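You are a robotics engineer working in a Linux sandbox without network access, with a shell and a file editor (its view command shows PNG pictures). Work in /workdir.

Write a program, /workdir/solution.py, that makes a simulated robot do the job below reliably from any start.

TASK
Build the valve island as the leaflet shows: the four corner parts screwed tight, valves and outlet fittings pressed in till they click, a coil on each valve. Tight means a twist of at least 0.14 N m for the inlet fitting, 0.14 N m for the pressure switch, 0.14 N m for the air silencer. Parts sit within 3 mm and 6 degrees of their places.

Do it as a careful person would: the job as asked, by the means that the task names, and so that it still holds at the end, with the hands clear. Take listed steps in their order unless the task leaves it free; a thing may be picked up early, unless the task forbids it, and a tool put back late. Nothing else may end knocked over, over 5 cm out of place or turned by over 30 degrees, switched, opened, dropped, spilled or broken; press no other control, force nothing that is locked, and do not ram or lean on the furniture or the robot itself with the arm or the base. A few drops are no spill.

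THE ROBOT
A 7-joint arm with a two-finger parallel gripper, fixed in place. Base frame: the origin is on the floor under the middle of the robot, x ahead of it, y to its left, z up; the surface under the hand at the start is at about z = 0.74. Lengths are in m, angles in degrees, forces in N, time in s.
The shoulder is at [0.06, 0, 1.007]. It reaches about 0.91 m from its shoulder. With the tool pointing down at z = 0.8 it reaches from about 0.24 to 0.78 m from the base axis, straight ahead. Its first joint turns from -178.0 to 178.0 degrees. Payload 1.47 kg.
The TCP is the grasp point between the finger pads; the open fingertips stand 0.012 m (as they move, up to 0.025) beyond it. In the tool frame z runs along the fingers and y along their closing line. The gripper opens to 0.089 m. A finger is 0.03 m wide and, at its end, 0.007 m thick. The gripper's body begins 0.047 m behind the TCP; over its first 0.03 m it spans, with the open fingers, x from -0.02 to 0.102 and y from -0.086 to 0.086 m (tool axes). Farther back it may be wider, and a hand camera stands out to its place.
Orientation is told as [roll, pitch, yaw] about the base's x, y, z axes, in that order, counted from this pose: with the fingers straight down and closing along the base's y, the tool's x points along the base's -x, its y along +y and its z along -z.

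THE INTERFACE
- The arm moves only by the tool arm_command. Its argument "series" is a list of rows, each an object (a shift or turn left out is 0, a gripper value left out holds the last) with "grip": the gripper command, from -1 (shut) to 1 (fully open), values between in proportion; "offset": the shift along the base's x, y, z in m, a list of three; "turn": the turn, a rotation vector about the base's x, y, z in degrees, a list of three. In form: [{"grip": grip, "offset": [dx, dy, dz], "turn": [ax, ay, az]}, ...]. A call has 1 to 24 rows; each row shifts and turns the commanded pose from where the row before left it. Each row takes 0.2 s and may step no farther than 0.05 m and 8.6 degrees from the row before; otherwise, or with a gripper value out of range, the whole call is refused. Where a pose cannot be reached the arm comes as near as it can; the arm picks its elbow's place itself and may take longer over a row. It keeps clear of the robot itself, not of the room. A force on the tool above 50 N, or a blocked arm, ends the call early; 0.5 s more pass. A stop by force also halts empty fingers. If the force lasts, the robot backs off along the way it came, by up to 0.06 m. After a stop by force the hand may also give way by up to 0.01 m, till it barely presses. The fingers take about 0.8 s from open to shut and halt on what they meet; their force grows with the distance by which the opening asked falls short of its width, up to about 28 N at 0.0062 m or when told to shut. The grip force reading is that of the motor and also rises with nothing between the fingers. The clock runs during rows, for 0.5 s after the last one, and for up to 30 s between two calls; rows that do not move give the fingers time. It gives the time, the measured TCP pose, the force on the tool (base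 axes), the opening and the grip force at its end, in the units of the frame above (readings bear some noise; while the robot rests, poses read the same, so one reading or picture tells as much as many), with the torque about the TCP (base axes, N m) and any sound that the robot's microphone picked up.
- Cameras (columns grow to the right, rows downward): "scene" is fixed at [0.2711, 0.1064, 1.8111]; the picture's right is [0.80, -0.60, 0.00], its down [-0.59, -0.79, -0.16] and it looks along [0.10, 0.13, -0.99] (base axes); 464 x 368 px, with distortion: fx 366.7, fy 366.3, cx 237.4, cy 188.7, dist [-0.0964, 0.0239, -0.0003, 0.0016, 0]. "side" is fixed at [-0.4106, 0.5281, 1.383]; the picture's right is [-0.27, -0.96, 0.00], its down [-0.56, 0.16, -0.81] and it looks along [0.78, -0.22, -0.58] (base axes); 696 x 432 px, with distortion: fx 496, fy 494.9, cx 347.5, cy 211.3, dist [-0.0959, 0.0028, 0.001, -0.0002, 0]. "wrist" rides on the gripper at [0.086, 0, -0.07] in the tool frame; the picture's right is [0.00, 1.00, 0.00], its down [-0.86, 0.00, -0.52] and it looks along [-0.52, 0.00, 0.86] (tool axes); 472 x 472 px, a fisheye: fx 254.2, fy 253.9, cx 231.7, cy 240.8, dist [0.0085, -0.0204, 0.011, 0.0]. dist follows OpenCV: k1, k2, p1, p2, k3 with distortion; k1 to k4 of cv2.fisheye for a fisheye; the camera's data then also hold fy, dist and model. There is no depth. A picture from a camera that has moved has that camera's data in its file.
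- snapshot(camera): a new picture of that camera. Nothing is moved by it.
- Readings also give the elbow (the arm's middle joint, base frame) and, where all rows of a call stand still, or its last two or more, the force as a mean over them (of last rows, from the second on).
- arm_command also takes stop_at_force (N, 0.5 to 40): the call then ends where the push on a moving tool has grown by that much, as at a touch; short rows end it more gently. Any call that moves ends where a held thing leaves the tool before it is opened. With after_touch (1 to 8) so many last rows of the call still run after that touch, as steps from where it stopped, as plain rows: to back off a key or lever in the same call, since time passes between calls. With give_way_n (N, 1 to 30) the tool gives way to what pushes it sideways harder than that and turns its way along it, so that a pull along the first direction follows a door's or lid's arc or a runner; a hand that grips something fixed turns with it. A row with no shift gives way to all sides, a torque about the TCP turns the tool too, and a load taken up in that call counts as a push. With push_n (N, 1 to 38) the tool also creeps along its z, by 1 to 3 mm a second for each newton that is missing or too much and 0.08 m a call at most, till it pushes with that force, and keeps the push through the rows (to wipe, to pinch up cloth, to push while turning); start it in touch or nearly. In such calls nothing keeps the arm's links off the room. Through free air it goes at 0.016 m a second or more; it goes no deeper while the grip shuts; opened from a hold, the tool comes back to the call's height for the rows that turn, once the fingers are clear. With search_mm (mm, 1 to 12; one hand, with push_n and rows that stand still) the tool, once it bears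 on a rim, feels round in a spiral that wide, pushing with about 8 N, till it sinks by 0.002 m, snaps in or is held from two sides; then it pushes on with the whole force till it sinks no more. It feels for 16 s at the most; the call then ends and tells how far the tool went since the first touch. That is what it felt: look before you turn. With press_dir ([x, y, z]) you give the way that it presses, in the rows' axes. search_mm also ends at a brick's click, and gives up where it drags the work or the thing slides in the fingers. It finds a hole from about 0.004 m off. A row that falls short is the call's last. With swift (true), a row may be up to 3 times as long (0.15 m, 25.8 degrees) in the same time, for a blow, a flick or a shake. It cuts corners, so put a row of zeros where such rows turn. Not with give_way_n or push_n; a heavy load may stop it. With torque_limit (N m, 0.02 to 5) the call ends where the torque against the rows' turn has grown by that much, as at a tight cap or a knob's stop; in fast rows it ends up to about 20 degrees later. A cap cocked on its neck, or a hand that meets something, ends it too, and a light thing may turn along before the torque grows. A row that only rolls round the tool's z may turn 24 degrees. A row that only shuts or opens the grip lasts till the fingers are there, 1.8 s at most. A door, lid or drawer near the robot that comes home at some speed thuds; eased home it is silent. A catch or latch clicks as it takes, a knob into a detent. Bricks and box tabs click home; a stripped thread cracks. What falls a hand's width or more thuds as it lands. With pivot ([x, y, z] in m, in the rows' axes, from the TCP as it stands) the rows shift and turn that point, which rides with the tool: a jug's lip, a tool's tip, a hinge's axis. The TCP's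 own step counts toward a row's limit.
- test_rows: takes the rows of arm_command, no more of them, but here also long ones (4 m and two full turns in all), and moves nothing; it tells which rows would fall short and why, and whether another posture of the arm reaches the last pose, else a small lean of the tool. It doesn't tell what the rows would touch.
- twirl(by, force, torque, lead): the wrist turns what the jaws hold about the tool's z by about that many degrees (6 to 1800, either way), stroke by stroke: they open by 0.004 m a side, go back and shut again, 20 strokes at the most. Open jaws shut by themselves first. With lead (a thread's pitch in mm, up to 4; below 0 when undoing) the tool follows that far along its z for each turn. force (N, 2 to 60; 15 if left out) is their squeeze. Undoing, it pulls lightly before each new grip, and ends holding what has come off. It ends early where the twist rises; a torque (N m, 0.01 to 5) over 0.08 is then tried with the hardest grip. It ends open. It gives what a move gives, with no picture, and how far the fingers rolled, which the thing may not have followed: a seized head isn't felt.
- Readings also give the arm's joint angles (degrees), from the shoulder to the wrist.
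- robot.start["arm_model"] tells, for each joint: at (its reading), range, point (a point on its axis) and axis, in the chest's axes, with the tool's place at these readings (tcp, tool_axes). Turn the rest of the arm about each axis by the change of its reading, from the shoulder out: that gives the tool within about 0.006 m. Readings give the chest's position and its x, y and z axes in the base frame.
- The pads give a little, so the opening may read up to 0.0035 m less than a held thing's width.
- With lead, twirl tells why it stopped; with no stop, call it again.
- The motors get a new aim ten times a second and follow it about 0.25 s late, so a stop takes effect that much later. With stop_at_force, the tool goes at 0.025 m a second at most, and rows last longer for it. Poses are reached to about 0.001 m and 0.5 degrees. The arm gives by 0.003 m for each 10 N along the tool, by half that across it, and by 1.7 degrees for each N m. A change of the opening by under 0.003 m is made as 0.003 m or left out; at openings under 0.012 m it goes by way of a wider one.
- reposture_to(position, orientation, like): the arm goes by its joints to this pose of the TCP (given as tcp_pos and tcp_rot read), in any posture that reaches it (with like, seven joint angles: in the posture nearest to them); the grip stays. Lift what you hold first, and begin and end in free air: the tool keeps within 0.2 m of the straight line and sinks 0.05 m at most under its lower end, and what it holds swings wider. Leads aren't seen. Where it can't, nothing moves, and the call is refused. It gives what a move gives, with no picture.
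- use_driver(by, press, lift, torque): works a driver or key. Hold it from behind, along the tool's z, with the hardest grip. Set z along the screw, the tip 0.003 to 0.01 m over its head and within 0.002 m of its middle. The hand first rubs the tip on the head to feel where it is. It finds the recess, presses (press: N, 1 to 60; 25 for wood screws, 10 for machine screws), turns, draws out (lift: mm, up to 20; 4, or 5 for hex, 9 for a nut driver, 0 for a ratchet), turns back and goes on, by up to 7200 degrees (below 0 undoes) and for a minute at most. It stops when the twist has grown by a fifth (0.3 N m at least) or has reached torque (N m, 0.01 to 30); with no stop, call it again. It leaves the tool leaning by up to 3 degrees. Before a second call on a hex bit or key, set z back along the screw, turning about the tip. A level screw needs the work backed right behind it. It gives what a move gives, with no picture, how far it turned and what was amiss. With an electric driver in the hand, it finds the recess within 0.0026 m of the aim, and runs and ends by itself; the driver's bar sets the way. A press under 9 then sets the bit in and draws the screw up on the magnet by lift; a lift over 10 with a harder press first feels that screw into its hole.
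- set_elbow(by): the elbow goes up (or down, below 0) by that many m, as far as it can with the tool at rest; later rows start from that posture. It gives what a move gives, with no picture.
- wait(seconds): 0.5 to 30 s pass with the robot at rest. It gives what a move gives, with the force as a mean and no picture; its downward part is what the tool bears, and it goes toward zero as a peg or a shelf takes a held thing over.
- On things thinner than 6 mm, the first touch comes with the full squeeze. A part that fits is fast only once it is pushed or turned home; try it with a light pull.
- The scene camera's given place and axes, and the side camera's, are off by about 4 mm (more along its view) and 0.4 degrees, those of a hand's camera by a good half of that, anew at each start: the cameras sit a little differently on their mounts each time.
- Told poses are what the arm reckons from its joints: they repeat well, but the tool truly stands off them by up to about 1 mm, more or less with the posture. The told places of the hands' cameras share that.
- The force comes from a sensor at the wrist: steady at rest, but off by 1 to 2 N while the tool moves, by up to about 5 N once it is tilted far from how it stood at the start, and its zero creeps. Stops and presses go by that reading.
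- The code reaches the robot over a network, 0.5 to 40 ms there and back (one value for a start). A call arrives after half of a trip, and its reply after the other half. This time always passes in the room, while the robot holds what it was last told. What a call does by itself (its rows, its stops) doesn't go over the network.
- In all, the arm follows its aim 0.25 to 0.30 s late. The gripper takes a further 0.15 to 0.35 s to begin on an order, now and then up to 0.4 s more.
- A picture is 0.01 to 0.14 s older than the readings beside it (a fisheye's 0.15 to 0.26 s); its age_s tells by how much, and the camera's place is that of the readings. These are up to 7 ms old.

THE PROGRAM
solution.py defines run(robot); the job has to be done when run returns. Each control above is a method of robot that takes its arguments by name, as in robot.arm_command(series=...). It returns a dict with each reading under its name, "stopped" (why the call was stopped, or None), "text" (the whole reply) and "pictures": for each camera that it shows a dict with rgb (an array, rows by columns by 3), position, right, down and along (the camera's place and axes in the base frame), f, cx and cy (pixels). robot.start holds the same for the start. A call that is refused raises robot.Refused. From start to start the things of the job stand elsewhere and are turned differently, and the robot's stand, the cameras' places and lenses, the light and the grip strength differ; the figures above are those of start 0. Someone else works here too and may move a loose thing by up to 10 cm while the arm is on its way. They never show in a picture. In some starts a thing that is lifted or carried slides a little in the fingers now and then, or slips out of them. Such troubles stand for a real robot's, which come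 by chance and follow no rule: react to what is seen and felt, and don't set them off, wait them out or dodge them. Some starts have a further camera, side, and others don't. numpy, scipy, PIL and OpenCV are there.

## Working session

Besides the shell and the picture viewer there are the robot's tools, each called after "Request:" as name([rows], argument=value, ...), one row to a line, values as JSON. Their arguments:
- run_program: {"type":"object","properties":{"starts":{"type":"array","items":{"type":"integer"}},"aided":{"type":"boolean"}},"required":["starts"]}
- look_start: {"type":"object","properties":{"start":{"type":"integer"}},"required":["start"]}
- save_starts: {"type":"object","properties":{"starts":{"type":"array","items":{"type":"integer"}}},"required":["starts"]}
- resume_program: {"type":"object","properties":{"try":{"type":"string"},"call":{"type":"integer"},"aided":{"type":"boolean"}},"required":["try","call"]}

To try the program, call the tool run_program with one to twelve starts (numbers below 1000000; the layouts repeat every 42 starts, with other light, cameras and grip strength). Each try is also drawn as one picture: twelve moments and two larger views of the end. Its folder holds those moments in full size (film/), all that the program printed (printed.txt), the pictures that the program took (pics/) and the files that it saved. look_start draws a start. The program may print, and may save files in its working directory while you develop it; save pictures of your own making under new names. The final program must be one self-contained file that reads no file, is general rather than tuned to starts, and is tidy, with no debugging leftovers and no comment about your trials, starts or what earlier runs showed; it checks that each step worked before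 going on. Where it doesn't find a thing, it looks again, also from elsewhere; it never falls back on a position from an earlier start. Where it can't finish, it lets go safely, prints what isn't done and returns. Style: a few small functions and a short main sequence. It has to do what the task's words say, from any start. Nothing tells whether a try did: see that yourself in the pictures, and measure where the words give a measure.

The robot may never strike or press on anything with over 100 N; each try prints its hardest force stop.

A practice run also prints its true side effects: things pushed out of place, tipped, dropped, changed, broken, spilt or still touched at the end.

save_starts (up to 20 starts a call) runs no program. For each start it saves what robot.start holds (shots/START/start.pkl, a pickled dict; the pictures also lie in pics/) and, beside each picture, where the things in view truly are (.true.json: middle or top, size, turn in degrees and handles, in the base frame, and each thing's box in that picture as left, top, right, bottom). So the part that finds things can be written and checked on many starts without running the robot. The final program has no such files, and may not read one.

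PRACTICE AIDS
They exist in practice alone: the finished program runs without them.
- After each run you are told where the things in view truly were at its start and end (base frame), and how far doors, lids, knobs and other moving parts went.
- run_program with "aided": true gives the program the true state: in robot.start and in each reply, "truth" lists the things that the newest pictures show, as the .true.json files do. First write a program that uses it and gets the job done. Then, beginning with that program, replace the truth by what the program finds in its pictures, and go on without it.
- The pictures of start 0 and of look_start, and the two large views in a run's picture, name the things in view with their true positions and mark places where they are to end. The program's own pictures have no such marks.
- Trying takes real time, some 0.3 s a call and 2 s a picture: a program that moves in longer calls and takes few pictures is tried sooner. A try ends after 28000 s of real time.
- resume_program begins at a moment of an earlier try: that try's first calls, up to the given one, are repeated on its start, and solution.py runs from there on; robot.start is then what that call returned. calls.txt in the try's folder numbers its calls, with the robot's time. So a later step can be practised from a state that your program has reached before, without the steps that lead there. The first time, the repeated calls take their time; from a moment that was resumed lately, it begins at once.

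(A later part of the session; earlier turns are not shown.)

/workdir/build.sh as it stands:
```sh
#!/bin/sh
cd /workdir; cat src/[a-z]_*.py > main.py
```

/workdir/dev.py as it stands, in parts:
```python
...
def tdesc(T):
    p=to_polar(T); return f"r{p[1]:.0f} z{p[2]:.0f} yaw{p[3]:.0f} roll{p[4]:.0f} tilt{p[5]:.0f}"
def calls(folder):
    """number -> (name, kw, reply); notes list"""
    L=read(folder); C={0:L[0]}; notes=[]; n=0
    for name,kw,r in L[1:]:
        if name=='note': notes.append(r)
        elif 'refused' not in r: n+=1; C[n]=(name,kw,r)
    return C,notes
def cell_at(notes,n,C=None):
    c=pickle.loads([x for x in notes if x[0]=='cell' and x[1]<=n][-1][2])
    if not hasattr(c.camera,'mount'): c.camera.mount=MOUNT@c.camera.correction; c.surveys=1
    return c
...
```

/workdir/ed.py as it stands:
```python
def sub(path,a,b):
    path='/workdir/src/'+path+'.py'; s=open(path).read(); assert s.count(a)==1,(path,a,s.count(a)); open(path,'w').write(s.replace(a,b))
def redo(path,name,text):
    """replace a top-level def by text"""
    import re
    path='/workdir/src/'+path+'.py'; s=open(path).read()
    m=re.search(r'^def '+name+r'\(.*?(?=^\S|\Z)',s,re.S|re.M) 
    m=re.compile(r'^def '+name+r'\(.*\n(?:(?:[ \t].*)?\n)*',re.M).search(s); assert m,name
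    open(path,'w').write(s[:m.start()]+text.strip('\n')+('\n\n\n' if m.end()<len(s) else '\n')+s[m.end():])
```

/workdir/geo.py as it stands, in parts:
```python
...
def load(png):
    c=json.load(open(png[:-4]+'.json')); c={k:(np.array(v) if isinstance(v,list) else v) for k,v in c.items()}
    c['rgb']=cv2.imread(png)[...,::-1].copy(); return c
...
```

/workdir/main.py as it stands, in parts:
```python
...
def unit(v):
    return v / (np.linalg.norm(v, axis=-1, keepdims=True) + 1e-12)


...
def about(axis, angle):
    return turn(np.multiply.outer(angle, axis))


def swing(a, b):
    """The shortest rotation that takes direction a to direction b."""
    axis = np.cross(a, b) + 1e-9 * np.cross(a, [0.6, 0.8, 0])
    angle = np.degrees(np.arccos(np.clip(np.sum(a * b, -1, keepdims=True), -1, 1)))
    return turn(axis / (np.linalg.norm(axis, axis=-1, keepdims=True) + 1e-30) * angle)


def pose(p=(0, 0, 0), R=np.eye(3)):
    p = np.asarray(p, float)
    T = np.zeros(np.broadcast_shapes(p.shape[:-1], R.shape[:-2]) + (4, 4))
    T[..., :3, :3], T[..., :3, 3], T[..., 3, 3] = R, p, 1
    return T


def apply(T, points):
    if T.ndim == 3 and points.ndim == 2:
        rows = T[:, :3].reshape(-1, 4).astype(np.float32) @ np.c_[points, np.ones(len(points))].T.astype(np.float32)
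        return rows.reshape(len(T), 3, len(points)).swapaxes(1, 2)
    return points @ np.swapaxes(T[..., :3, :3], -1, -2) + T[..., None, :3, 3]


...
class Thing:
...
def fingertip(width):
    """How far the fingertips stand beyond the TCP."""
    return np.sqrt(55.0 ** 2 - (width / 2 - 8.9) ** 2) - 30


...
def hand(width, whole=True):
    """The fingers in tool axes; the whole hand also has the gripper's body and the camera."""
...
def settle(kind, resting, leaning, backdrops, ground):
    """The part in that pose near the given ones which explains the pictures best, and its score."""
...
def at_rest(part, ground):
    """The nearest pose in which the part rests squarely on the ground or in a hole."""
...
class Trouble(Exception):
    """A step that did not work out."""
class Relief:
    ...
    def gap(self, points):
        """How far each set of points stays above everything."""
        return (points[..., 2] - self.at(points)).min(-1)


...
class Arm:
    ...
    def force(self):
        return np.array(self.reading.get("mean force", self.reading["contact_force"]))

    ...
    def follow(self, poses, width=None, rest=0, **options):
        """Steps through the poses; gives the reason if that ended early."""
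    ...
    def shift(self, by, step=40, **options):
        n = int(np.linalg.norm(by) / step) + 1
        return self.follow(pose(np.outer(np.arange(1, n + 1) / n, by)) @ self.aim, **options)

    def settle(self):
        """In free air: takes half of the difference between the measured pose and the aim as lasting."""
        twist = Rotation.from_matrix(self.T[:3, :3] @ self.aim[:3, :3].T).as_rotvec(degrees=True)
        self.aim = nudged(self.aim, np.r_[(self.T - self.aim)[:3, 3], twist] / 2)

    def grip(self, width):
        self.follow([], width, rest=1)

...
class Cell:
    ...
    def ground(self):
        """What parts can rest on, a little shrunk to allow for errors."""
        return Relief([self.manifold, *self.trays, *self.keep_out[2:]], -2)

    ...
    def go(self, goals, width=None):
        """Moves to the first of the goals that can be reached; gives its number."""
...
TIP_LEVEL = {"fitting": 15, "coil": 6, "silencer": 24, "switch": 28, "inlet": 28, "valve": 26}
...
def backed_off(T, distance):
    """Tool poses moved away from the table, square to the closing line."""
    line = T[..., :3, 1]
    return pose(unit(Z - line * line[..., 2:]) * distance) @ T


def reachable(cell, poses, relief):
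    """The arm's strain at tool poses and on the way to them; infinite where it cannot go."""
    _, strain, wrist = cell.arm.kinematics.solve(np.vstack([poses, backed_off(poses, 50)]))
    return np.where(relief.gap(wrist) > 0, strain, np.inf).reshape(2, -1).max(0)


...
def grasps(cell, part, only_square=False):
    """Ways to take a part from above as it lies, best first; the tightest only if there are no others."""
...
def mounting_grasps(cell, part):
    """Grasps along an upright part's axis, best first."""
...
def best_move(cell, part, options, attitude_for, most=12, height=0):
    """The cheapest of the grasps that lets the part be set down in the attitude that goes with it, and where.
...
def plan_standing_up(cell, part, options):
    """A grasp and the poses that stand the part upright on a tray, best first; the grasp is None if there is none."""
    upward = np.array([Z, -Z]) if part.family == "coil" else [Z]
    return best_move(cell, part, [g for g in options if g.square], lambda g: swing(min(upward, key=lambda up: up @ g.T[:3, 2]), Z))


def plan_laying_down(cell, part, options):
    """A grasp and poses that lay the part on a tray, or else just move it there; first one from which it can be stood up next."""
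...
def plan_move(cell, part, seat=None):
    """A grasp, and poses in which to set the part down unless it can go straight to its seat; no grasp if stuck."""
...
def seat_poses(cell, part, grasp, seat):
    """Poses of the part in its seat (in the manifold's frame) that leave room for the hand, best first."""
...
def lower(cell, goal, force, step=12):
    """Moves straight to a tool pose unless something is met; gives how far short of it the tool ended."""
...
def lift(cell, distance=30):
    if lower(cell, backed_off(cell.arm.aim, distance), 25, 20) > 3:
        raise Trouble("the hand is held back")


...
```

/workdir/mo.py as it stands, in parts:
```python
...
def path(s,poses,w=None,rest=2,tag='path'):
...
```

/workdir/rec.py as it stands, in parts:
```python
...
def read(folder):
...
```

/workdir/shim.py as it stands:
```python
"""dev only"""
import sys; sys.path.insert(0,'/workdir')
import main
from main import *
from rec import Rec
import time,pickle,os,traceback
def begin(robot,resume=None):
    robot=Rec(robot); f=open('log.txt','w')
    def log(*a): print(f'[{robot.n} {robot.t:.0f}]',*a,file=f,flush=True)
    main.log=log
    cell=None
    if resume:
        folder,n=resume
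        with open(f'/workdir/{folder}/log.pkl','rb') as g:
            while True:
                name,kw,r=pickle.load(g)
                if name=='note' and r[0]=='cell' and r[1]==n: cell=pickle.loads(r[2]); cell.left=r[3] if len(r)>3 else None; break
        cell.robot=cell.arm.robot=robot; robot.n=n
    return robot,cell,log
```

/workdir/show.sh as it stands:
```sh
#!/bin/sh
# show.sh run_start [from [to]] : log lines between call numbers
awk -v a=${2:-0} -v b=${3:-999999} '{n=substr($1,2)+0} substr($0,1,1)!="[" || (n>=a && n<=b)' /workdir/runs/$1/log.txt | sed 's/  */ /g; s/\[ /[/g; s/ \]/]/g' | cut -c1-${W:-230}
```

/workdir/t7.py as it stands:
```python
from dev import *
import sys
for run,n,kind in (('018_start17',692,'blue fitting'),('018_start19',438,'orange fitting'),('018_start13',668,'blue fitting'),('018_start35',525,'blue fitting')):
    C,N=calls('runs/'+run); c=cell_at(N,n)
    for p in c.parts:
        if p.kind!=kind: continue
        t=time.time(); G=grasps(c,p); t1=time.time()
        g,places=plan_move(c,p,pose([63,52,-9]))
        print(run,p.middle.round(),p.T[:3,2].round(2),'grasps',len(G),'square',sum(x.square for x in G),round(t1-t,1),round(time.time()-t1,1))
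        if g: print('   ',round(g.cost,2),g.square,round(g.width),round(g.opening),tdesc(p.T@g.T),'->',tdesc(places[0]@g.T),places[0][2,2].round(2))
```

```bash
cd /workdir; W=170 ./show.sh 020_start17 | grep -a -v -E "manifold|merits|options|elbow|held off"; echo '["runs/018_start19", 438]' > resume.json
```

```text
[692 0] MOUNT ('blue fitting', 63, -52, -9)
[692 0] plan blue fitting [336. -427. 769.] up -1.0 cost 1.24 True 26 [-59. 514. 783. 293. 0. 60.] -> [-57. 540. 786. 177. 0. -30.]
[696 1638] seen blue fitting [335.4 -426.9 785.3] up -1.0 moved 0.7
[700 1647] grip 14.0 for 13.9 short 0 F [1.23 1.41 -0.2]
[705 1656] in hand 0.55 0.43 first [0. 0. -0.1] slid [0. 0. 0.] -0.1
[707 1660] set down [-0.2 -0.4 -1.6] F [-0.8 1. 0.6]
[710 1665] plan blue fitting [348. -441. 763.] up 0.0 cost 0.03 True 26 [-57. 521. 784. 177. 0. -5.] -> [-57. 521. 784. 217. 0. -5.]
[714 1683] seen blue fitting [352.1 -457.5 763.1] up 0.0 moved 4.5
[714 1683] plan blue fitting [344. -443. 763.] up 0.0 cost 0.03 True 26 [-57. 520. 784. 176. 0. -5.] -> [-57. 521. 784. 216. 0. -5.]
[718 1697] seen blue fitting [352. -458.1 763.] up -0.0 moved 0.7
[722 1704] grip 14.0 for 13.9 short 0 F [-0.94 0.46 0.17]
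[726 1709] in hand 0.51 0.59 first [-0. 0. -0.4] slid [-0. 0. -0.] 0.4
[728 1713] set down [0.3 0.1 -0.5] F [-1.1 0.2 0.8]
[731 1718] plan blue fitting [348. -440. 763.] up 0.0 cost 1.52 True 26 [-58. 515. 787. 36. 0. -35.] -> [-54. 524. 787. 94. -0. 55.]
[737 1732] seen blue fitting [361.9 -450.6 762.9] up 0.0 moved 4.5
[737 1732] plan blue fitting [347. -445. 763.] up 0.0 cost 1.51 True 26 [-58. 517. 787. 37. -0. -35.] -> [-54. 524. 787. 94. -0. 55.]
[741 1744] seen blue fitting [361.5 -449.9 763.] up 0.0 moved 1.0
[745 1752] grip 13.7 for 13.9 short 0 F [-0.5 0.13 0.15]
[751 1761] in hand 0.57 0.88 first [-0. 0.1 -1.3] slid [-0. 0. -0.] -0.0
[753 1765] set down [-0. 0.5 0.4] F [-2.3 0.7 -0.8]
[756 1770] plan blue fitting [348. -440. 772.] up 1.0 cost 0.02 True 26 [-57. 526. 796. 67. -0. -0.] -> []
[760 1774] seen blue fitting [348. -439.7 756.] up 1.0 moved 0.4
[764 1782] grip 14.0 for 13.8 short 0 F [-0.78 -0.11 0.48]
[767 1786] TROUBLE the part slipped out of the jaws
[797 1834] survey 1 of 1 
[797 1834] MOUNT ('blue fitting', 63, -52, -9)
[797 1834] plan blue fitting [358. -431. 772.] up 1.0 cost 0.02 True 26 [-55. 524. 796. 64. -0. 0.] -> []
[803 1859] seen blue fitting [357.2 -430.5 756.] up 1.0 moved 0.7
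[807 1866] grip 14.0 for 13.8 short 0 F [-1.19 0.26 0.34]
[815 1882] in hand 0.69 0.68 first [-0. 0.1 0.6] slid [-0. 0. 0.1] -0.2
[816 1886] over (0, 0) h 10.33 off [-0.3 0.68] F [-0.2 -1.1 -0.3] 
[817 1889] pushed h 1.23 off [-0.23 0.45] F [-0.7 -1.9 -4.8] 
[818 1892] press 24 h -0.07 off [-0.71 0.26] F [0.1 -3.6 -21.1] : snap
[823 1899] seated 0.73 [-0.03 -0.04 -0.73]
```

Request:
resume_program(try="018_start19", call=438)

```text
start 19: the program ran to its end; ended at 3866 s after 1535 calls; force stops 0; side effects: none; picture: runs/021_start19/film.png
truly, at the start (base frame, m): valve manifold middle [0.467, 0.12, 0.753], turned -90.0 degrees; solenoid coil middle [0.347, 0.344, 0.767], turned 23.0 degrees; solenoid coil middle [0.403, 0.475, 0.767], turned 119.0 degrees; solenoid coil middle [0.424, 0.399, 0.767], turned -67.0 degrees; solenoid coil middle [0.387, 0.267, 0.751], turned 31.0 degrees; air valve middle [0.486, 0.515, 0.781], turned -91.0 degrees; outlet fitting middle [0.294, -0.182, 0.747], turned -82.0 degrees; outlet fitting middle [0.417, -0.09, 0.761], turned -90.0 degrees; air valve middle [0.485, 0.395, 0.781], turned -91.0 degrees; outlet fitting middle [0.357, -0.15, 0.761], turned -90.0 degrees; outlet fitting middle [0.466, -0.035, 0.747], turned 36.0 degrees; air valve middle [0.31, 0.254, 0.751], turned 148.0 degrees; outlet fitting middle [0.357, -0.21, 0.761], turned -90.0 degrees; outlet fitting middle [0.293, -0.094, 0.747], turned 167.0 degrees; air valve middle [0.588, 0.266, 0.751], turned 55.0 degrees; outlet fitting middle [0.357, -0.27, 0.761], turned -90.0 degrees
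truly, at the end (base frame, m): valve manifold middle [0.466, 0.12, 0.753], turned -90.0 degrees; solenoid coil middle [0.479, 0.099, 0.812], turned -24.0 degrees; solenoid coil middle [0.478, 0.141, 0.812], turned 75.0 degrees; solenoid coil middle [0.479, 0.184, 0.812], turned 45.0 degrees; solenoid coil middle [0.479, 0.057, 0.812], turned -163.0 degrees; air valve middle [0.467, 0.183, 0.793], turned -90.0 degrees; outlet fitting middle [0.414, 0.057, 0.773], turned -112.0 degrees; outlet fitting middle [0.518, 0.141, 0.773], turned 64.0 degrees; air valve middle [0.467, 0.141, 0.792], turned -90.0 degrees; outlet fitting middle [0.414, 0.183, 0.773], turned 141.0 degrees; outlet fitting middle [0.518, 0.057, 0.773], turned 105.0 degrees; air valve middle [0.467, 0.099, 0.793], turned -90.0 degrees; outlet fitting middle [0.414, 0.099, 0.773], turned -140.0 degrees; outlet fitting middle [0.518, 0.099, 0.773], turned -105.0 degrees; air valve middle [0.467, 0.057, 0.793], turned -90.0 degrees; outlet fitting middle [0.414, 0.141, 0.773], turned 179.0 degrees
Looking round again: no red valve could be stood up.
Looking round again: no red valve could be stood up.
Looking round again: no red valve could be stood up.
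Looking round again: no red valve could be stood up.
left 0
t 3865.8 real 2369 cpu 643
```

```bash
cd /workdir; W=170 ./show.sh 021_start19 | grep -a -v -E "manifold|merits|options|elbow|held off" | awk '/MOUNT..red valve/{f=1} f' | head -60
```

```text
(no output)
```

```bash
cd /workdir; W=170 ./show.sh 021_start19 | grep -a -v -E "manifold|merits|options|elbow|held off" | sed -n '/red valve/,$p' | head -90
```

```text
[584 1412] MOUNT ('red valve', 63, 0, -9)
[584 1412] plan red valve [584. 260. 751.] up 0.0 cost 0.43 True 66 [26. 578. 765. 210. -0. 5.] -> [57. 508. 781. 299. -0. 5.]
[588 1420] seen red valve [568.7 238.1 751.2] up -0.0 moved 0.7
[592 1429] grip 54.0 for 54.0 short 0 F [-0.04 -0.17 -0.9]
[596 1436] in hand 0.64 0.71 first [-0.2 -0.1 0.3] slid [-0.1 -0.1 0.] 0.2
[598 1440] set down [0.2 -0.7 0.4] F [-0.2 -0.5 -0.7]
[601 1445] plan red valve [330. 426. 767.] up 0.0 cost 0.74 True 66 [58. 503. 784. 298. 0. -40.] -> [60. 502. 784. 100. 0. 50.]
[605 1452] seen red valve [356.4 423.7 767.2] up 0.001 moved 0.5
[609 1460] grip 54.0 for 54.0 short 0 F [0.15 -1.78 1.17]
[614 1471] in hand 0.44 0.46 first [-0. -0.1 -0.2] slid [-0.1 -0.1 -0.2] -0.6
[616 1475] set down [0.2 0.6 0.2] F [0.2 -1.6 -0.8]
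[619 1480] plan red valve [330. 427. 782.] up 1.0 cost 0.2 True 66 [57. 507. 788. 103. 0. -30.] -> [57. 504. 788. 83. 0. -30.]
[623 1488] seen red valve [329.9 427.3 756.5] up 1.0 moved 0.8
[627 1496] grip 54.0 for 54.0 short 0 F [-0.7 -0.18 -1.21]
[631 1500] in hand 0.68 0.66 first [0. 0.1 0.] slid [-0. 0. 0.] -1.5
[633 1504] set down [0.6 -0.1 0.7] F [-0.7 0. -1.6]
[636 1509] plan red valve [331. 426. 782.] up 1.0 cost 0.2 True 66 [57. 505. 787. 83. 0. -30.] -> [57. 504. 787. 83. 0. -30.]
[640 1517] seen red valve [331.3 426.3 756.2] up 1.0 moved 0.9
[644 1525] grip 54.0 for 54.0 short 0 F [-0.65 0.13 -1.37]
[648 1529] in hand 0.6 0.64 first [-0.1 0. -0.7] slid [-0.1 0. -0.1] -1.2
[650 1533] set down [0.2 0.2 0.1] F [-0.7 0.2 -1.2]
[653 1538] plan red valve [330. 426. 782.] up 1.0 cost 0.2 True 66 [57. 505. 787. 83. 0. -30.] -> [57. 504. 787. 83. 0. -30.]
[657 1545] seen red valve [330.6 427.5 756.7] up 1.0 moved 1.1
[661 1553] grip 54.0 for 54.0 short 0 F [-0.64 0.16 -1.84]
[665 1557] in hand 0.69 0.71 first [-0. 0. -0.5] slid [-0. 0. -0.1] -0.9
[667 1561] set down [-0.3 0.1 0.7] F [-0.6 0.1 -1.2]
[670 1566] plan red valve [330. 426. 782.] up 1.0 cost 0.2 True 66 [57. 504. 787. 83. 0. -30.] -> [57. 504. 787. 83. 0. -30.]
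[674 1573] seen red valve [330.1 427. 756.4] up 1.0 moved 0.6
[678 1581] grip 54.0 for 54.0 short 0 F [-0.71 0.02 -1.72]
[682 1584] in hand 0.65 0.63 first [-0.1 0. 0.] slid [-0.1 0. -0.4] -2.7
[684 1589] set down [0.5 0.1 0.5] F [-0.8 0.2 -1.2]
[687 1594] plan red valve [330. 426. 782.] up 1.0 cost 0.2 True 66 [57. 505. 787. 83. 0. -30.] -> [57. 504. 787. 83. 0. -30.]
[691 1601] seen red valve [331. 427. 756.5] up 1.0 moved 0.8
[695 1609] grip 54.0 for 54.0 short 0 F [-0.82 0.06 -1.69]
[699 1612] in hand 0.69 0.74 first [-0.1 0. -0.1] slid [-0. 0. -0.] -0.4
[700 1614] set down [-0.2 -0. 5.5] F [-1.02 -0.8 -0.1]
[703 1619] plan red valve [330. 426. 782.] up 1.0 cost 0.2 True 66 [57. 504. 787. 83. 0. -30.] -> [57. 504. 787. 83. 0. -30.]
[707 1626] seen red valve [329.7 427.1 756.4] up 1.0 moved 0.7
[711 1634] grip 54.0 for 54.0 short 0 F [-0.77 0.39 -1.75]
[715 1638] in hand 0.55 0.63 first [-0.1 0. -0.6] slid [-0. 0.1 -0.] -0.6
[717 1642] set down [-0.1 0.3 0.7] F [-0.8 0.2 -1.6]
[720 1647] plan red valve [330. 427. 782.] up 1.0 cost 0.2 True 66 [57. 505. 787. 83. 0. -30.] -> [57. 504. 787. 83. 0. -30.]
[724 1654] seen red valve [329.7 427.6 756.3] up 1.0 moved 1.0
[728 1662] grip 54.0 for 54.0 short 0 F [-0.68 0.19 -1.51]
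[732 1665] in hand 0.64 0.72 first [-0. 0. -0.6] slid [-0. 0. -0.] -1.2
[734 1669] set down [0.2 0.2 0.3] F [-1. -0.2 -1.3]
[737 1674] plan red valve [330. 427. 782.] up 1.0 cost 0.2 True 66 [57. 505. 787. 83. 0. -30.] -> [57. 504. 787. 83. 0. -30.]
[741 1682] seen red valve [330.7 427.1 756.3] up 1.0 moved 0.7
[745 1690] grip 54.0 for 54.0 short 0 F [-0.86 0.04 -1.84]
[749 1693] in hand 0.67 0.65 first [-0. 0. -0.8] slid [-0.1 0.1 -0.1] -1.2
[751 1697] set down [0.6 0.6 0.3] F [-1.1 0.3 -1.7]
[754 1702] plan red valve [331. 427. 782.] up 1.0 cost 0.2 True 66 [57. 505. 787. 83. 0. -30.] -> [57. 504. 787. 83. 0. -30.]
[758 1710] seen red valve [330.8 427.4 756.6] up 1.0 moved 0.8
[762 1718] grip 54.0 for 54.0 short 0 F [-0.75 0.25 -1.86]
[766 1722] in hand 0.63 0.63 first [-0. 0. -0.3] slid [-0.1 0.1 -0.] -1.1
[768 1726] set down [0.3 -0.4 0.6] F [-0.9 0.1 -1.4]
[771 1730] plan red valve [330. 426. 782.] up 1.0 cost 0.2 True 66 [57. 504. 787. 83. 0. -30.] -> [57. 504. 787. 83. -0. -30.]
[775 1737] seen red valve [330.8 426.3 756.6] up 1.0 moved 0.9
[779 1745] grip 54.0 for 54.0 short 0 F [-0.75 0.16 -1.77]
[783 1749] in hand 0.52 0.63 first [-0. -0. -0.2] slid [-0. 0.1 -0.1] -0.9
[785 1752] set down [0. -0.3 1.] F [-0.8 -0.3 -1.8]
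[788 1757] plan red valve [330. 426. 782.] up 1.0 cost 0.2 True 66 [57. 504. 787. 83. 0. -30.] -> [57. 504. 787. 83. 0. -30.]
[792 1764] seen red valve [329.5 426.4 756.6] up 1.0 moved 1.1
[796 1772] grip 54.0 for 54.0 short 0 F [-0.81 -0.05 -1.75]
[800 1776] in hand 0.66 0.73 first [0. 0. -0.1] slid [-0. 0. -0.2] -1.1
[802 1780] set down [0.1 -0.2 0.8] F [-0.8 -0.2 -1.6]
[805 1785] plan red valve [330. 426. 782.] up 1.0 cost 0.2 True 66 [57. 504. 787. 83. 0. -30.] -> [57. 504. 787. 83. 0. -30.]
[809 1792] seen red valve [331. 426.5 756.8] up 1.0 moved 1.2
[813 1799] grip 54.0 for 54.0 short 0 F [-0.74 0.17 -1.73]
[817 1803] in hand 0.53 0.63 first [-0. -0.1 -0.2] slid [-0. 0.1 -0.2] -1.0
[819 1807] set down [-0.1 0.2 0.7] F [-0.7 0.1 -1.5]
[822 1812] TROUBLE no red valve could be stood up
[849 1849] survey 9 of 9 coil [387, 268, 751] 0.00 q0.64 e0.77; blue fitting [296, -179, 747] -0.00 q0.59 e0.73
[849 1849] MOUNT ('red valve', 63, 0, -9)
[849 1849] plan red valve [329. 427. 782.] up 1.0 cost 0.2 True 66 [57. 504. 787. 82. -0. -30.] -> [57. 504. 787. 83. 0. -30.]
[853 1878] seen red valve [329.2 426.9 756.] up 1.0 moved 0.6
[857 1886] grip 54.0 for 54.0 short 0 F [-0.62 0.38 -1.92]
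[861 1889] in hand 0.68 0.64 first [0. 0. -1.2] slid [-0. 0.1 -0.1] -1.0
[863 1894] set down [-0.3 0.2 -0.2] F [-0.8 0.4 -1.3]
[866 1899] plan red valve [330. 426. 782.] up 1.0 cost 0.2 True 66 [57. 504. 787. 83. 0. -30.] -> [57. 504. 787. 83. 0. -30.]
[870 1907] seen red valve [330.2 426. 756.4] up 1.0 moved 1.1
[874 1916] grip 54.0 for 54.0 short 0 F [-0.4 0.17 -1.97]
[878 1919] in hand 0.66 0.67 first [-0. -0. -0.3] slid [-0.1 0.1 -0.] -1.0
[880 1923] set down [-0.1 -0.3 0.6] F [-0.5 0.4 -1.8]
[883 1928] plan red valve [330. 426. 782.] up 1.0 cost 0.2 True 66 [57. 504. 787. 83. 0. -30.] -> [57. 504. 787. 83. 0. -30.]
[887 1935] seen red valve [330.9 426.1 756.6] up 1.0 moved 1.1
[891 1944] grip 54.0 for 54.0 short 0 F [-0.6 0.52 -1.84]
[895 1948] in hand 0.62 0.6 first [-0. -0. -0.3] slid [-0. -0. -0.1] -0.8
[897 1952] set down [0.6 0.1 0.7] F [-0.5 0.4 -1.5]
[900 1956] plan red valve [331. 426. 782.] up 1.0 cost 0.2 True 66 [57. 504. 787. 83. 0. -30.] -> [57. 504. 787. 83. -0. -30.]
```

```bash
cd /workdir; W=170 ./show.sh 021_start19 | grep -a -E "MOUNT|TROUBLE|> \[\]" | sed -n '/red valve/,$p' | head -16; cat > t9.py <<'E'
from dev import *
L=read('runs/021_start19'); N=[r for n,kw,r in L if n=='note']
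c=cell_at(N,849); part=[p for p in c.parts if p.kind=='red valve'][0]; seat=pose([63,0,-9])
print(part.T.round(2))
G=mounting_grasps(c,part); print(len(G))
for g in G:
    print(round(g.cost,2),tdesc(part.T@g.T),tdesc(c.manifold.T@seat@g.T),len(seat_poses(c,part,g,seat)))
for y in (X,-X):
    T = pose(Z * (TIP_LEVEL[part.family] + fingertip(22)), np.c_[np.cross(y, -Z), y, -Z])
    relief=c.relief(1,part); tools=(c.manifold.T@seat@T)[None]
    print(tdesc(part.T@T),reachable(c,(part.T@T)[None],relief),tdesc(tools[0]),reachable(c,tools,relief),[relief.gap(apply(tools,hand(round(22+2*p)).hull)).round(1) for p in (2.5,4.5,6.5)])
E
python3 t9.py
```

```text
[584 1412] MOUNT ('red valve', 63, 0, -9)
[822 1812] TROUBLE no red valve could be stood up
[849 1849] MOUNT ('red valve', 63, 0, -9)
[1087 2261] TROUBLE no red valve could be stood up
[1116 2301] MOUNT ('red valve', 63, 0, -9)
[1353 2716] TROUBLE no red valve could be stood up
[1380 2754] MOUNT ('red valve', 63, 0, -9)
[1618 3158] TROUBLE no red valve could be stood up
[1645 3197] MOUNT ('red valve', 63, 0, -9)
[1685 3297] plan red valve [330. 426. 782.] up 1.0 cost 0.03 True 34 [58. 504. 807. 173. -0. -0.] -> []
[1708 3338] MOUNT ('coil', -63, 12, 33.5)
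[1708 3338] plan coil [424. 399. 767.] up 1.0 cost 0.02 True 34 [48. 540. 787. 290. 0. 0.] -> []
[1730 3380] MOUNT ('coil', -21, 12, 33.5)
[1730 3380] plan coil [402. 474. 767.] up 1.0 cost 0.0 True 34 [54. 585. 787. 66. 0. -0.] -> []
[1751 3415] MOUNT ('coil', 21, 12, 33.5)
[1751 3415] plan coil [346. 344. 767.] up 1.0 cost 0.16 True 34 [50. 448. 787. 297. -0. -0.] -> []
[[-7.6000e-01 -6.5000e-01  0.0000e+00  3.2903e+02]
 [ 6.5000e-01 -7.6000e-01 -0.0000e+00  4.2684e+02]
 [ 0.0000e+00 -0.0000e+00  1.0000e+00  7.5602e+02]
 [ 0.0000e+00  0.0000e+00  0.0000e+00  1.0000e+00]]
2
0.03 r505 z807 yaw171 roll-0 tilt0 r411 z809 yaw352 roll0 tilt0 0
0.43 r505 z807 yaw171 roll-0 tilt0 r411 z809 yaw352 roll0 tilt0 0
r505 z807 yaw351 roll0 tilt-0 [inf] r411 z809 yaw172 roll0 tilt0 [0.12380955] [array([4.2], dtype=float32), array([-8.6], dtype=float32), array([-8.4], dtype=float32)]
r505 z807 yaw171 roll-0 tilt0 [0.02589041] r411 z809 yaw352 roll0 tilt0 [inf] [array([4.2], dtype=float32), array([-8.6], dtype=float32), array([-8.4], dtype=float32)]
```

```bash
cd /workdir; cat > e1.py <<'E'
from ed import *
redo('f_plan','plan_laying_down','''def plan_laying_down(cell, part, options):
    """A grasp and the poses that lay the part on a tray, or else just move it there."""
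    def toppled(grasp):
        across = np.cross(grasp.T[:3, 1], Z)
        return swing(-unit(across) * np.sign(across @ grasp.T[:3, 2] + 1e-6), Z)

    rest = at_rest(part, cell.ground())[:3, :3]
    move = best_move(cell, part, options if part.T[2, 2] < -0.8 else [], toppled, height=10)
    return move if move[0] else best_move(cell, part, options, lambda _: rest, most=4)


def easiest_first(part, places, next_grasp, easy):
    """The places, led by one from which the part's next grasp is easy; each turn of the part is tried once."""
    start, costs = part.T, {}
    for k, part.T in enumerate(places):
        if min(costs.values(), default=np.inf) > easy and not any(np.allclose(part.T[:3, :3], places[j][:3, :3]) for j in costs):
            grasp = next_grasp()
            costs[k] = grasp.cost if grasp else np.inf
    part.T = start
    return places and [places[min(costs, key=costs.get)], *places]


def direct_grasp(cell, part, seat):
    """A grasp with which the part can go straight to its seat, or None."""
    for grasp in mounting_grasps(cell, part) if seat is not None and part.T[2, 2] > 0.995 else []:
        if seat_poses(cell, part, grasp, seat):
            return grasp
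        if part.family != "valve":
            raise Trouble(f"the hand has no room at the place of the {part.kind}")
    return None
''')
redo('f_plan','plan_move','''def plan_move(cell, part, seat=None):
    """A grasp, and poses in which to set the part down unless it can go straight to its seat; no grasp if stuck."""
    grasp = direct_grasp(cell, part, seat)
    if grasp:
        return grasp, []
    options = grasps(cell, part)
    grasp, places = plan_standing_up(cell, part, options)
    if grasp:
        return grasp, easiest_first(part, places, lambda: direct_grasp(cell, part, seat), 0.3)
    grasp, places = plan_laying_down(cell, part, options)
    return grasp, easiest_first(part, places, lambda: plan_standing_up(cell, part, grasps(cell, part, True))[0], 1.1)
''')
E
python3 e1.py; ./build.sh; python3 t7.py; cat > t9.py <<'E'
from dev import *
L=read('runs/021_start19'); N=[r for n,kw,r in L if n=='note']
for n in (584,849):
  c=cell_at(N,n); part=[p for p in c.parts if p.kind=='red valve'][0]; seat=pose([63,0,-9])
  for _ in range(5):
    t=time.time(); g,places=plan_move(c,part,seat)
    print(round(g.cost,2),tdesc(part.T@g.T),places and tdesc(places[0]@g.T),round(time.time()-t,1))
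    if not places: break
    part.T=places[0]
E
python3 t9.py
```

```text
018_start17 [ 336. -427.  769.] [ 0. -0. -1.] grasps 6196 square 6196 13.4 29.8
    1.24 True 14 26 r514 z783 yaw293 roll0 tilt60 -> r540 z786 yaw196 roll0 tilt-30 0.0
018_start19 [464. -35. 747.] [-0.8 -0.6  0. ] grasps 4 square 0 3.5 12.5
    1.29 False 31 37 r406 z766 yaw275 roll0 tilt0 -> r504 z782 yaw144 roll0 tilt0 -0.0
018_start13 [425. 143. 751.] [-0.97  0.25  0.06] grasps 0 square 0 6.7 2.4
018_start35 [ 290. -106.  747.] [0.36 0.93 0.  ] grasps 8 square 0 4.8 4.9
    2.07 False 31 35 r250 z773 yaw214 roll0 tilt-20 -> r421 z789 yaw205 roll0 tilt-20 -0.0
018_start35 [297. -77. 747.] [ 0.11 -0.99  0.  ] grasps 0 square 0 1.6 1.7
0.43 r578 z765 yaw210 roll-0 tilt5 r508 z781 yaw299 roll-0 tilt5 8.2
0.74 r503 z784 yaw298 roll-0 tilt-40 r502 z784 yaw264 roll0 tilt50 5.2
0.03 r504 z807 yaw172 roll0 tilt0 [] 0.1
0.2 r504 z787 yaw82 roll-0 tilt-30 r509 z787 yaw143 roll0 tilt-30 7.9
0.03 r505 z807 yaw52 roll0 tilt0 [] 0.1
```

```bash
cd /workdir; cat > e1.py <<'E'
from ed import *
redo('f_plan','easiest_first','''def easiest_first(cell, part, places, next_grasp, easy):
    """The places, led by one from which the part's next grasp is easy; each turn of the part is tried once."""
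    start, ground, costs = part.T, cell.ground(), {}
    for k, T in enumerate(places):
        if min(costs.values(), default=np.inf) > easy and not any(np.allclose(T[:3, :3], places[j][:3, :3]) for j in costs):
            part.T = at_rest(Thing(part.kind, T), ground)
            grasp = next_grasp()
            costs[k] = grasp.cost if grasp else np.inf
    part.T = start
    return places and [places[min(costs, key=costs.get)], *places]
''')
sub('f_plan','easiest_first(part, places, lambda: direct','easiest_first(cell, part, places, lambda: direct')
sub('f_plan','easiest_first(part, places, lambda: plan','easiest_first(cell, part, places, lambda: plan')
E
python3 e1.py; ./build.sh; cat > t9.py <<'E'
from dev import *
C,N=calls('runs/018_start17'); c=cell_at(N,692); part=c.parts[0]; seat=pose([63,-52,-9])
for _ in range(5):
    t=time.time(); g,places=plan_move(c,part,seat)
    print(round(g.cost,2),tdesc(part.T@g.T),places and tdesc(places[0]@g.T),round(time.time()-t,1))
    if not places: break
    part.T=at_rest(Thing(part.kind,places[0]),c.ground())
E
python3 t9.py
```

```text
1.24 r514 z783 yaw293 roll0 tilt60 r534 z786 yaw236 roll0 tilt-30 27.2
0.7 r518 z787 yaw58 roll0 tilt-35 r524 z787 yaw94 roll-0 tilt55 5.6
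0.02 r526 z796 yaw67 roll0 tilt0 [] 0.1
```

```bash
cd /workdir; cp solution.py sol_dev.py; cat > solution.py <<'E'
import sys; sys.path.insert(0,'/workdir')
from shim import *
import json
def run(robot):
    resume=json.load(open('/workdir/resume.json')) if robot.start['t']>0 else None
    robot,cell,log=begin(robot,resume); arm=cell.arm
    for kind,at in (('silencer',(-113,40,-9)),('orange fitting',(-21,52,-9))):
        part=Thing(kind,cell.manifold.T@pose(at))
        g=mounting_grasps(cell,part)[0] if 0 else None
        best=None
        for y in about(Z,np.arange(0,360,15))@X:
            T=part.T@pose(Z*(TIP_LEVEL[part.family]+fingertip(20)),np.c_[np.cross(y,-Z),y,-Z])
            s=reachable(cell,T[None],cell.relief(3))[0]+abs(y[1])*(-3)
            if best is None or s<best[0]: best=s,T
        T=best[1]
        cell.go([backed_off(T,45)],34); arm.settle(); lower(cell,T,6); arm.grip(0); arm.follow([],rest=3)
        z0=arm.T[2,3]; print(kind,arm.width,arm.force)
        for k in range(7):
            arm.shift(1*Z,rest=3); print(round(arm.T[2,3]-z0,2),arm.force)
            if abs(arm.force[2])>14: break
        lower(cell,T,6); arm.grip(34); arm.follow([],rest=2); lift(cell,45)
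E
```

```text
(no output)
```

Request:
resume_program(try="018_start19", call=438)

```text
start 19: the program ran to its end; ended at 1187 s after 30 calls; force stops 0; side effects: none; picture: runs/022_start19/film.png
truly, at the start (base frame, m): valve manifold middle [0.467, 0.12, 0.753], turned -90.0 degrees; solenoid coil middle [0.347, 0.344, 0.767], turned 23.0 degrees; solenoid coil middle [0.403, 0.475, 0.767], turned 119.0 degrees; solenoid coil middle [0.424, 0.399, 0.767], turned -67.0 degrees; solenoid coil middle [0.387, 0.267, 0.751], turned 31.0 degrees; air valve middle [0.486, 0.515, 0.781], turned -91.0 degrees; outlet fitting middle [0.294, -0.182, 0.747], turned -82.0 degrees; outlet fitting middle [0.417, -0.09, 0.761], turned -90.0 degrees; air valve middle [0.485, 0.395, 0.781], turned -91.0 degrees; outlet fitting middle [0.357, -0.15, 0.761], turned -90.0 degrees; outlet fitting middle [0.466, -0.035, 0.747], turned 36.0 degrees; air valve middle [0.31, 0.254, 0.751], turned 148.0 degrees; outlet fitting middle [0.357, -0.21, 0.761], turned -90.0 degrees; outlet fitting middle [0.293, -0.094, 0.747], turned 167.0 degrees; air valve middle [0.588, 0.266, 0.751], turned 55.0 degrees; outlet fitting middle [0.357, -0.27, 0.761], turned -90.0 degrees
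truly, at the end (base frame, m): valve manifold middle [0.466, 0.12, 0.753], turned -90.0 degrees; solenoid coil middle [0.347, 0.344, 0.767], turned 23.0 degrees; solenoid coil middle [0.403, 0.475, 0.767], turned 119.0 degrees; solenoid coil middle [0.424, 0.399, 0.767], turned -67.0 degrees; solenoid coil middle [0.387, 0.267, 0.751], turned 31.0 degrees; air valve middle [0.486, 0.515, 0.781], turned -91.0 degrees; outlet fitting middle [0.294, -0.182, 0.747], turned -82.0 degrees; outlet fitting middle [0.518, 0.141, 0.774], turned 62.0 degrees; air valve middle [0.485, 0.395, 0.781], turned -91.0 degrees; outlet fitting middle [0.357, -0.15, 0.761], turned -90.0 degrees; air valve middle [0.31, 0.254, 0.751], turned 148.0 degrees; outlet fitting middle [0.357, -0.21, 0.761], turned -90.0 degrees; outlet fitting middle [0.518, 0.099, 0.773], turned -105.0 degrees; air valve middle [0.588, 0.266, 0.751], turned 55.0 degrees; outlet fitting middle [0.357, -0.27, 0.761], turned -90.0 degrees; outlet fitting middle [0.518, 0.183, 0.773], turned 87.0 degrees
silencer 21.7 [ 0.37 -0.39 -0.73]
0.0 [ 0.91 -0.02 -1.19]
0.0 [ 1.53  0.34 -6.25]
0.0 [ 0.97  0.4  -9.14]
1.0 [  0.17  -0.42 -10.35]
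1.9 [  0.14  -0.96 -12.61]
3.0 [  0.04  -1.02 -13.24]
3.9 [ -0.05  -0.98 -13.33]
orange fitting 14.1 [-0.94 -0.38 -0.68]
0.0 [-1.1  -0.41 -0.71]
0.0 [ 0.37 -0.13 -3.64]
0.0 [ 0.98 -0.01 -6.52]
0.0 [ 1.32  0.03 -9.62]
0.1 [  1.45   0.08 -12.54]
7.3 [-1.   -0.19  1.26]
6.3 [-0.07 -0.4  -1.05]
```

```bash
cd /workdir; cp sol_dev.py solution.py; rm -f resume.json
```

```text
(no output)
```

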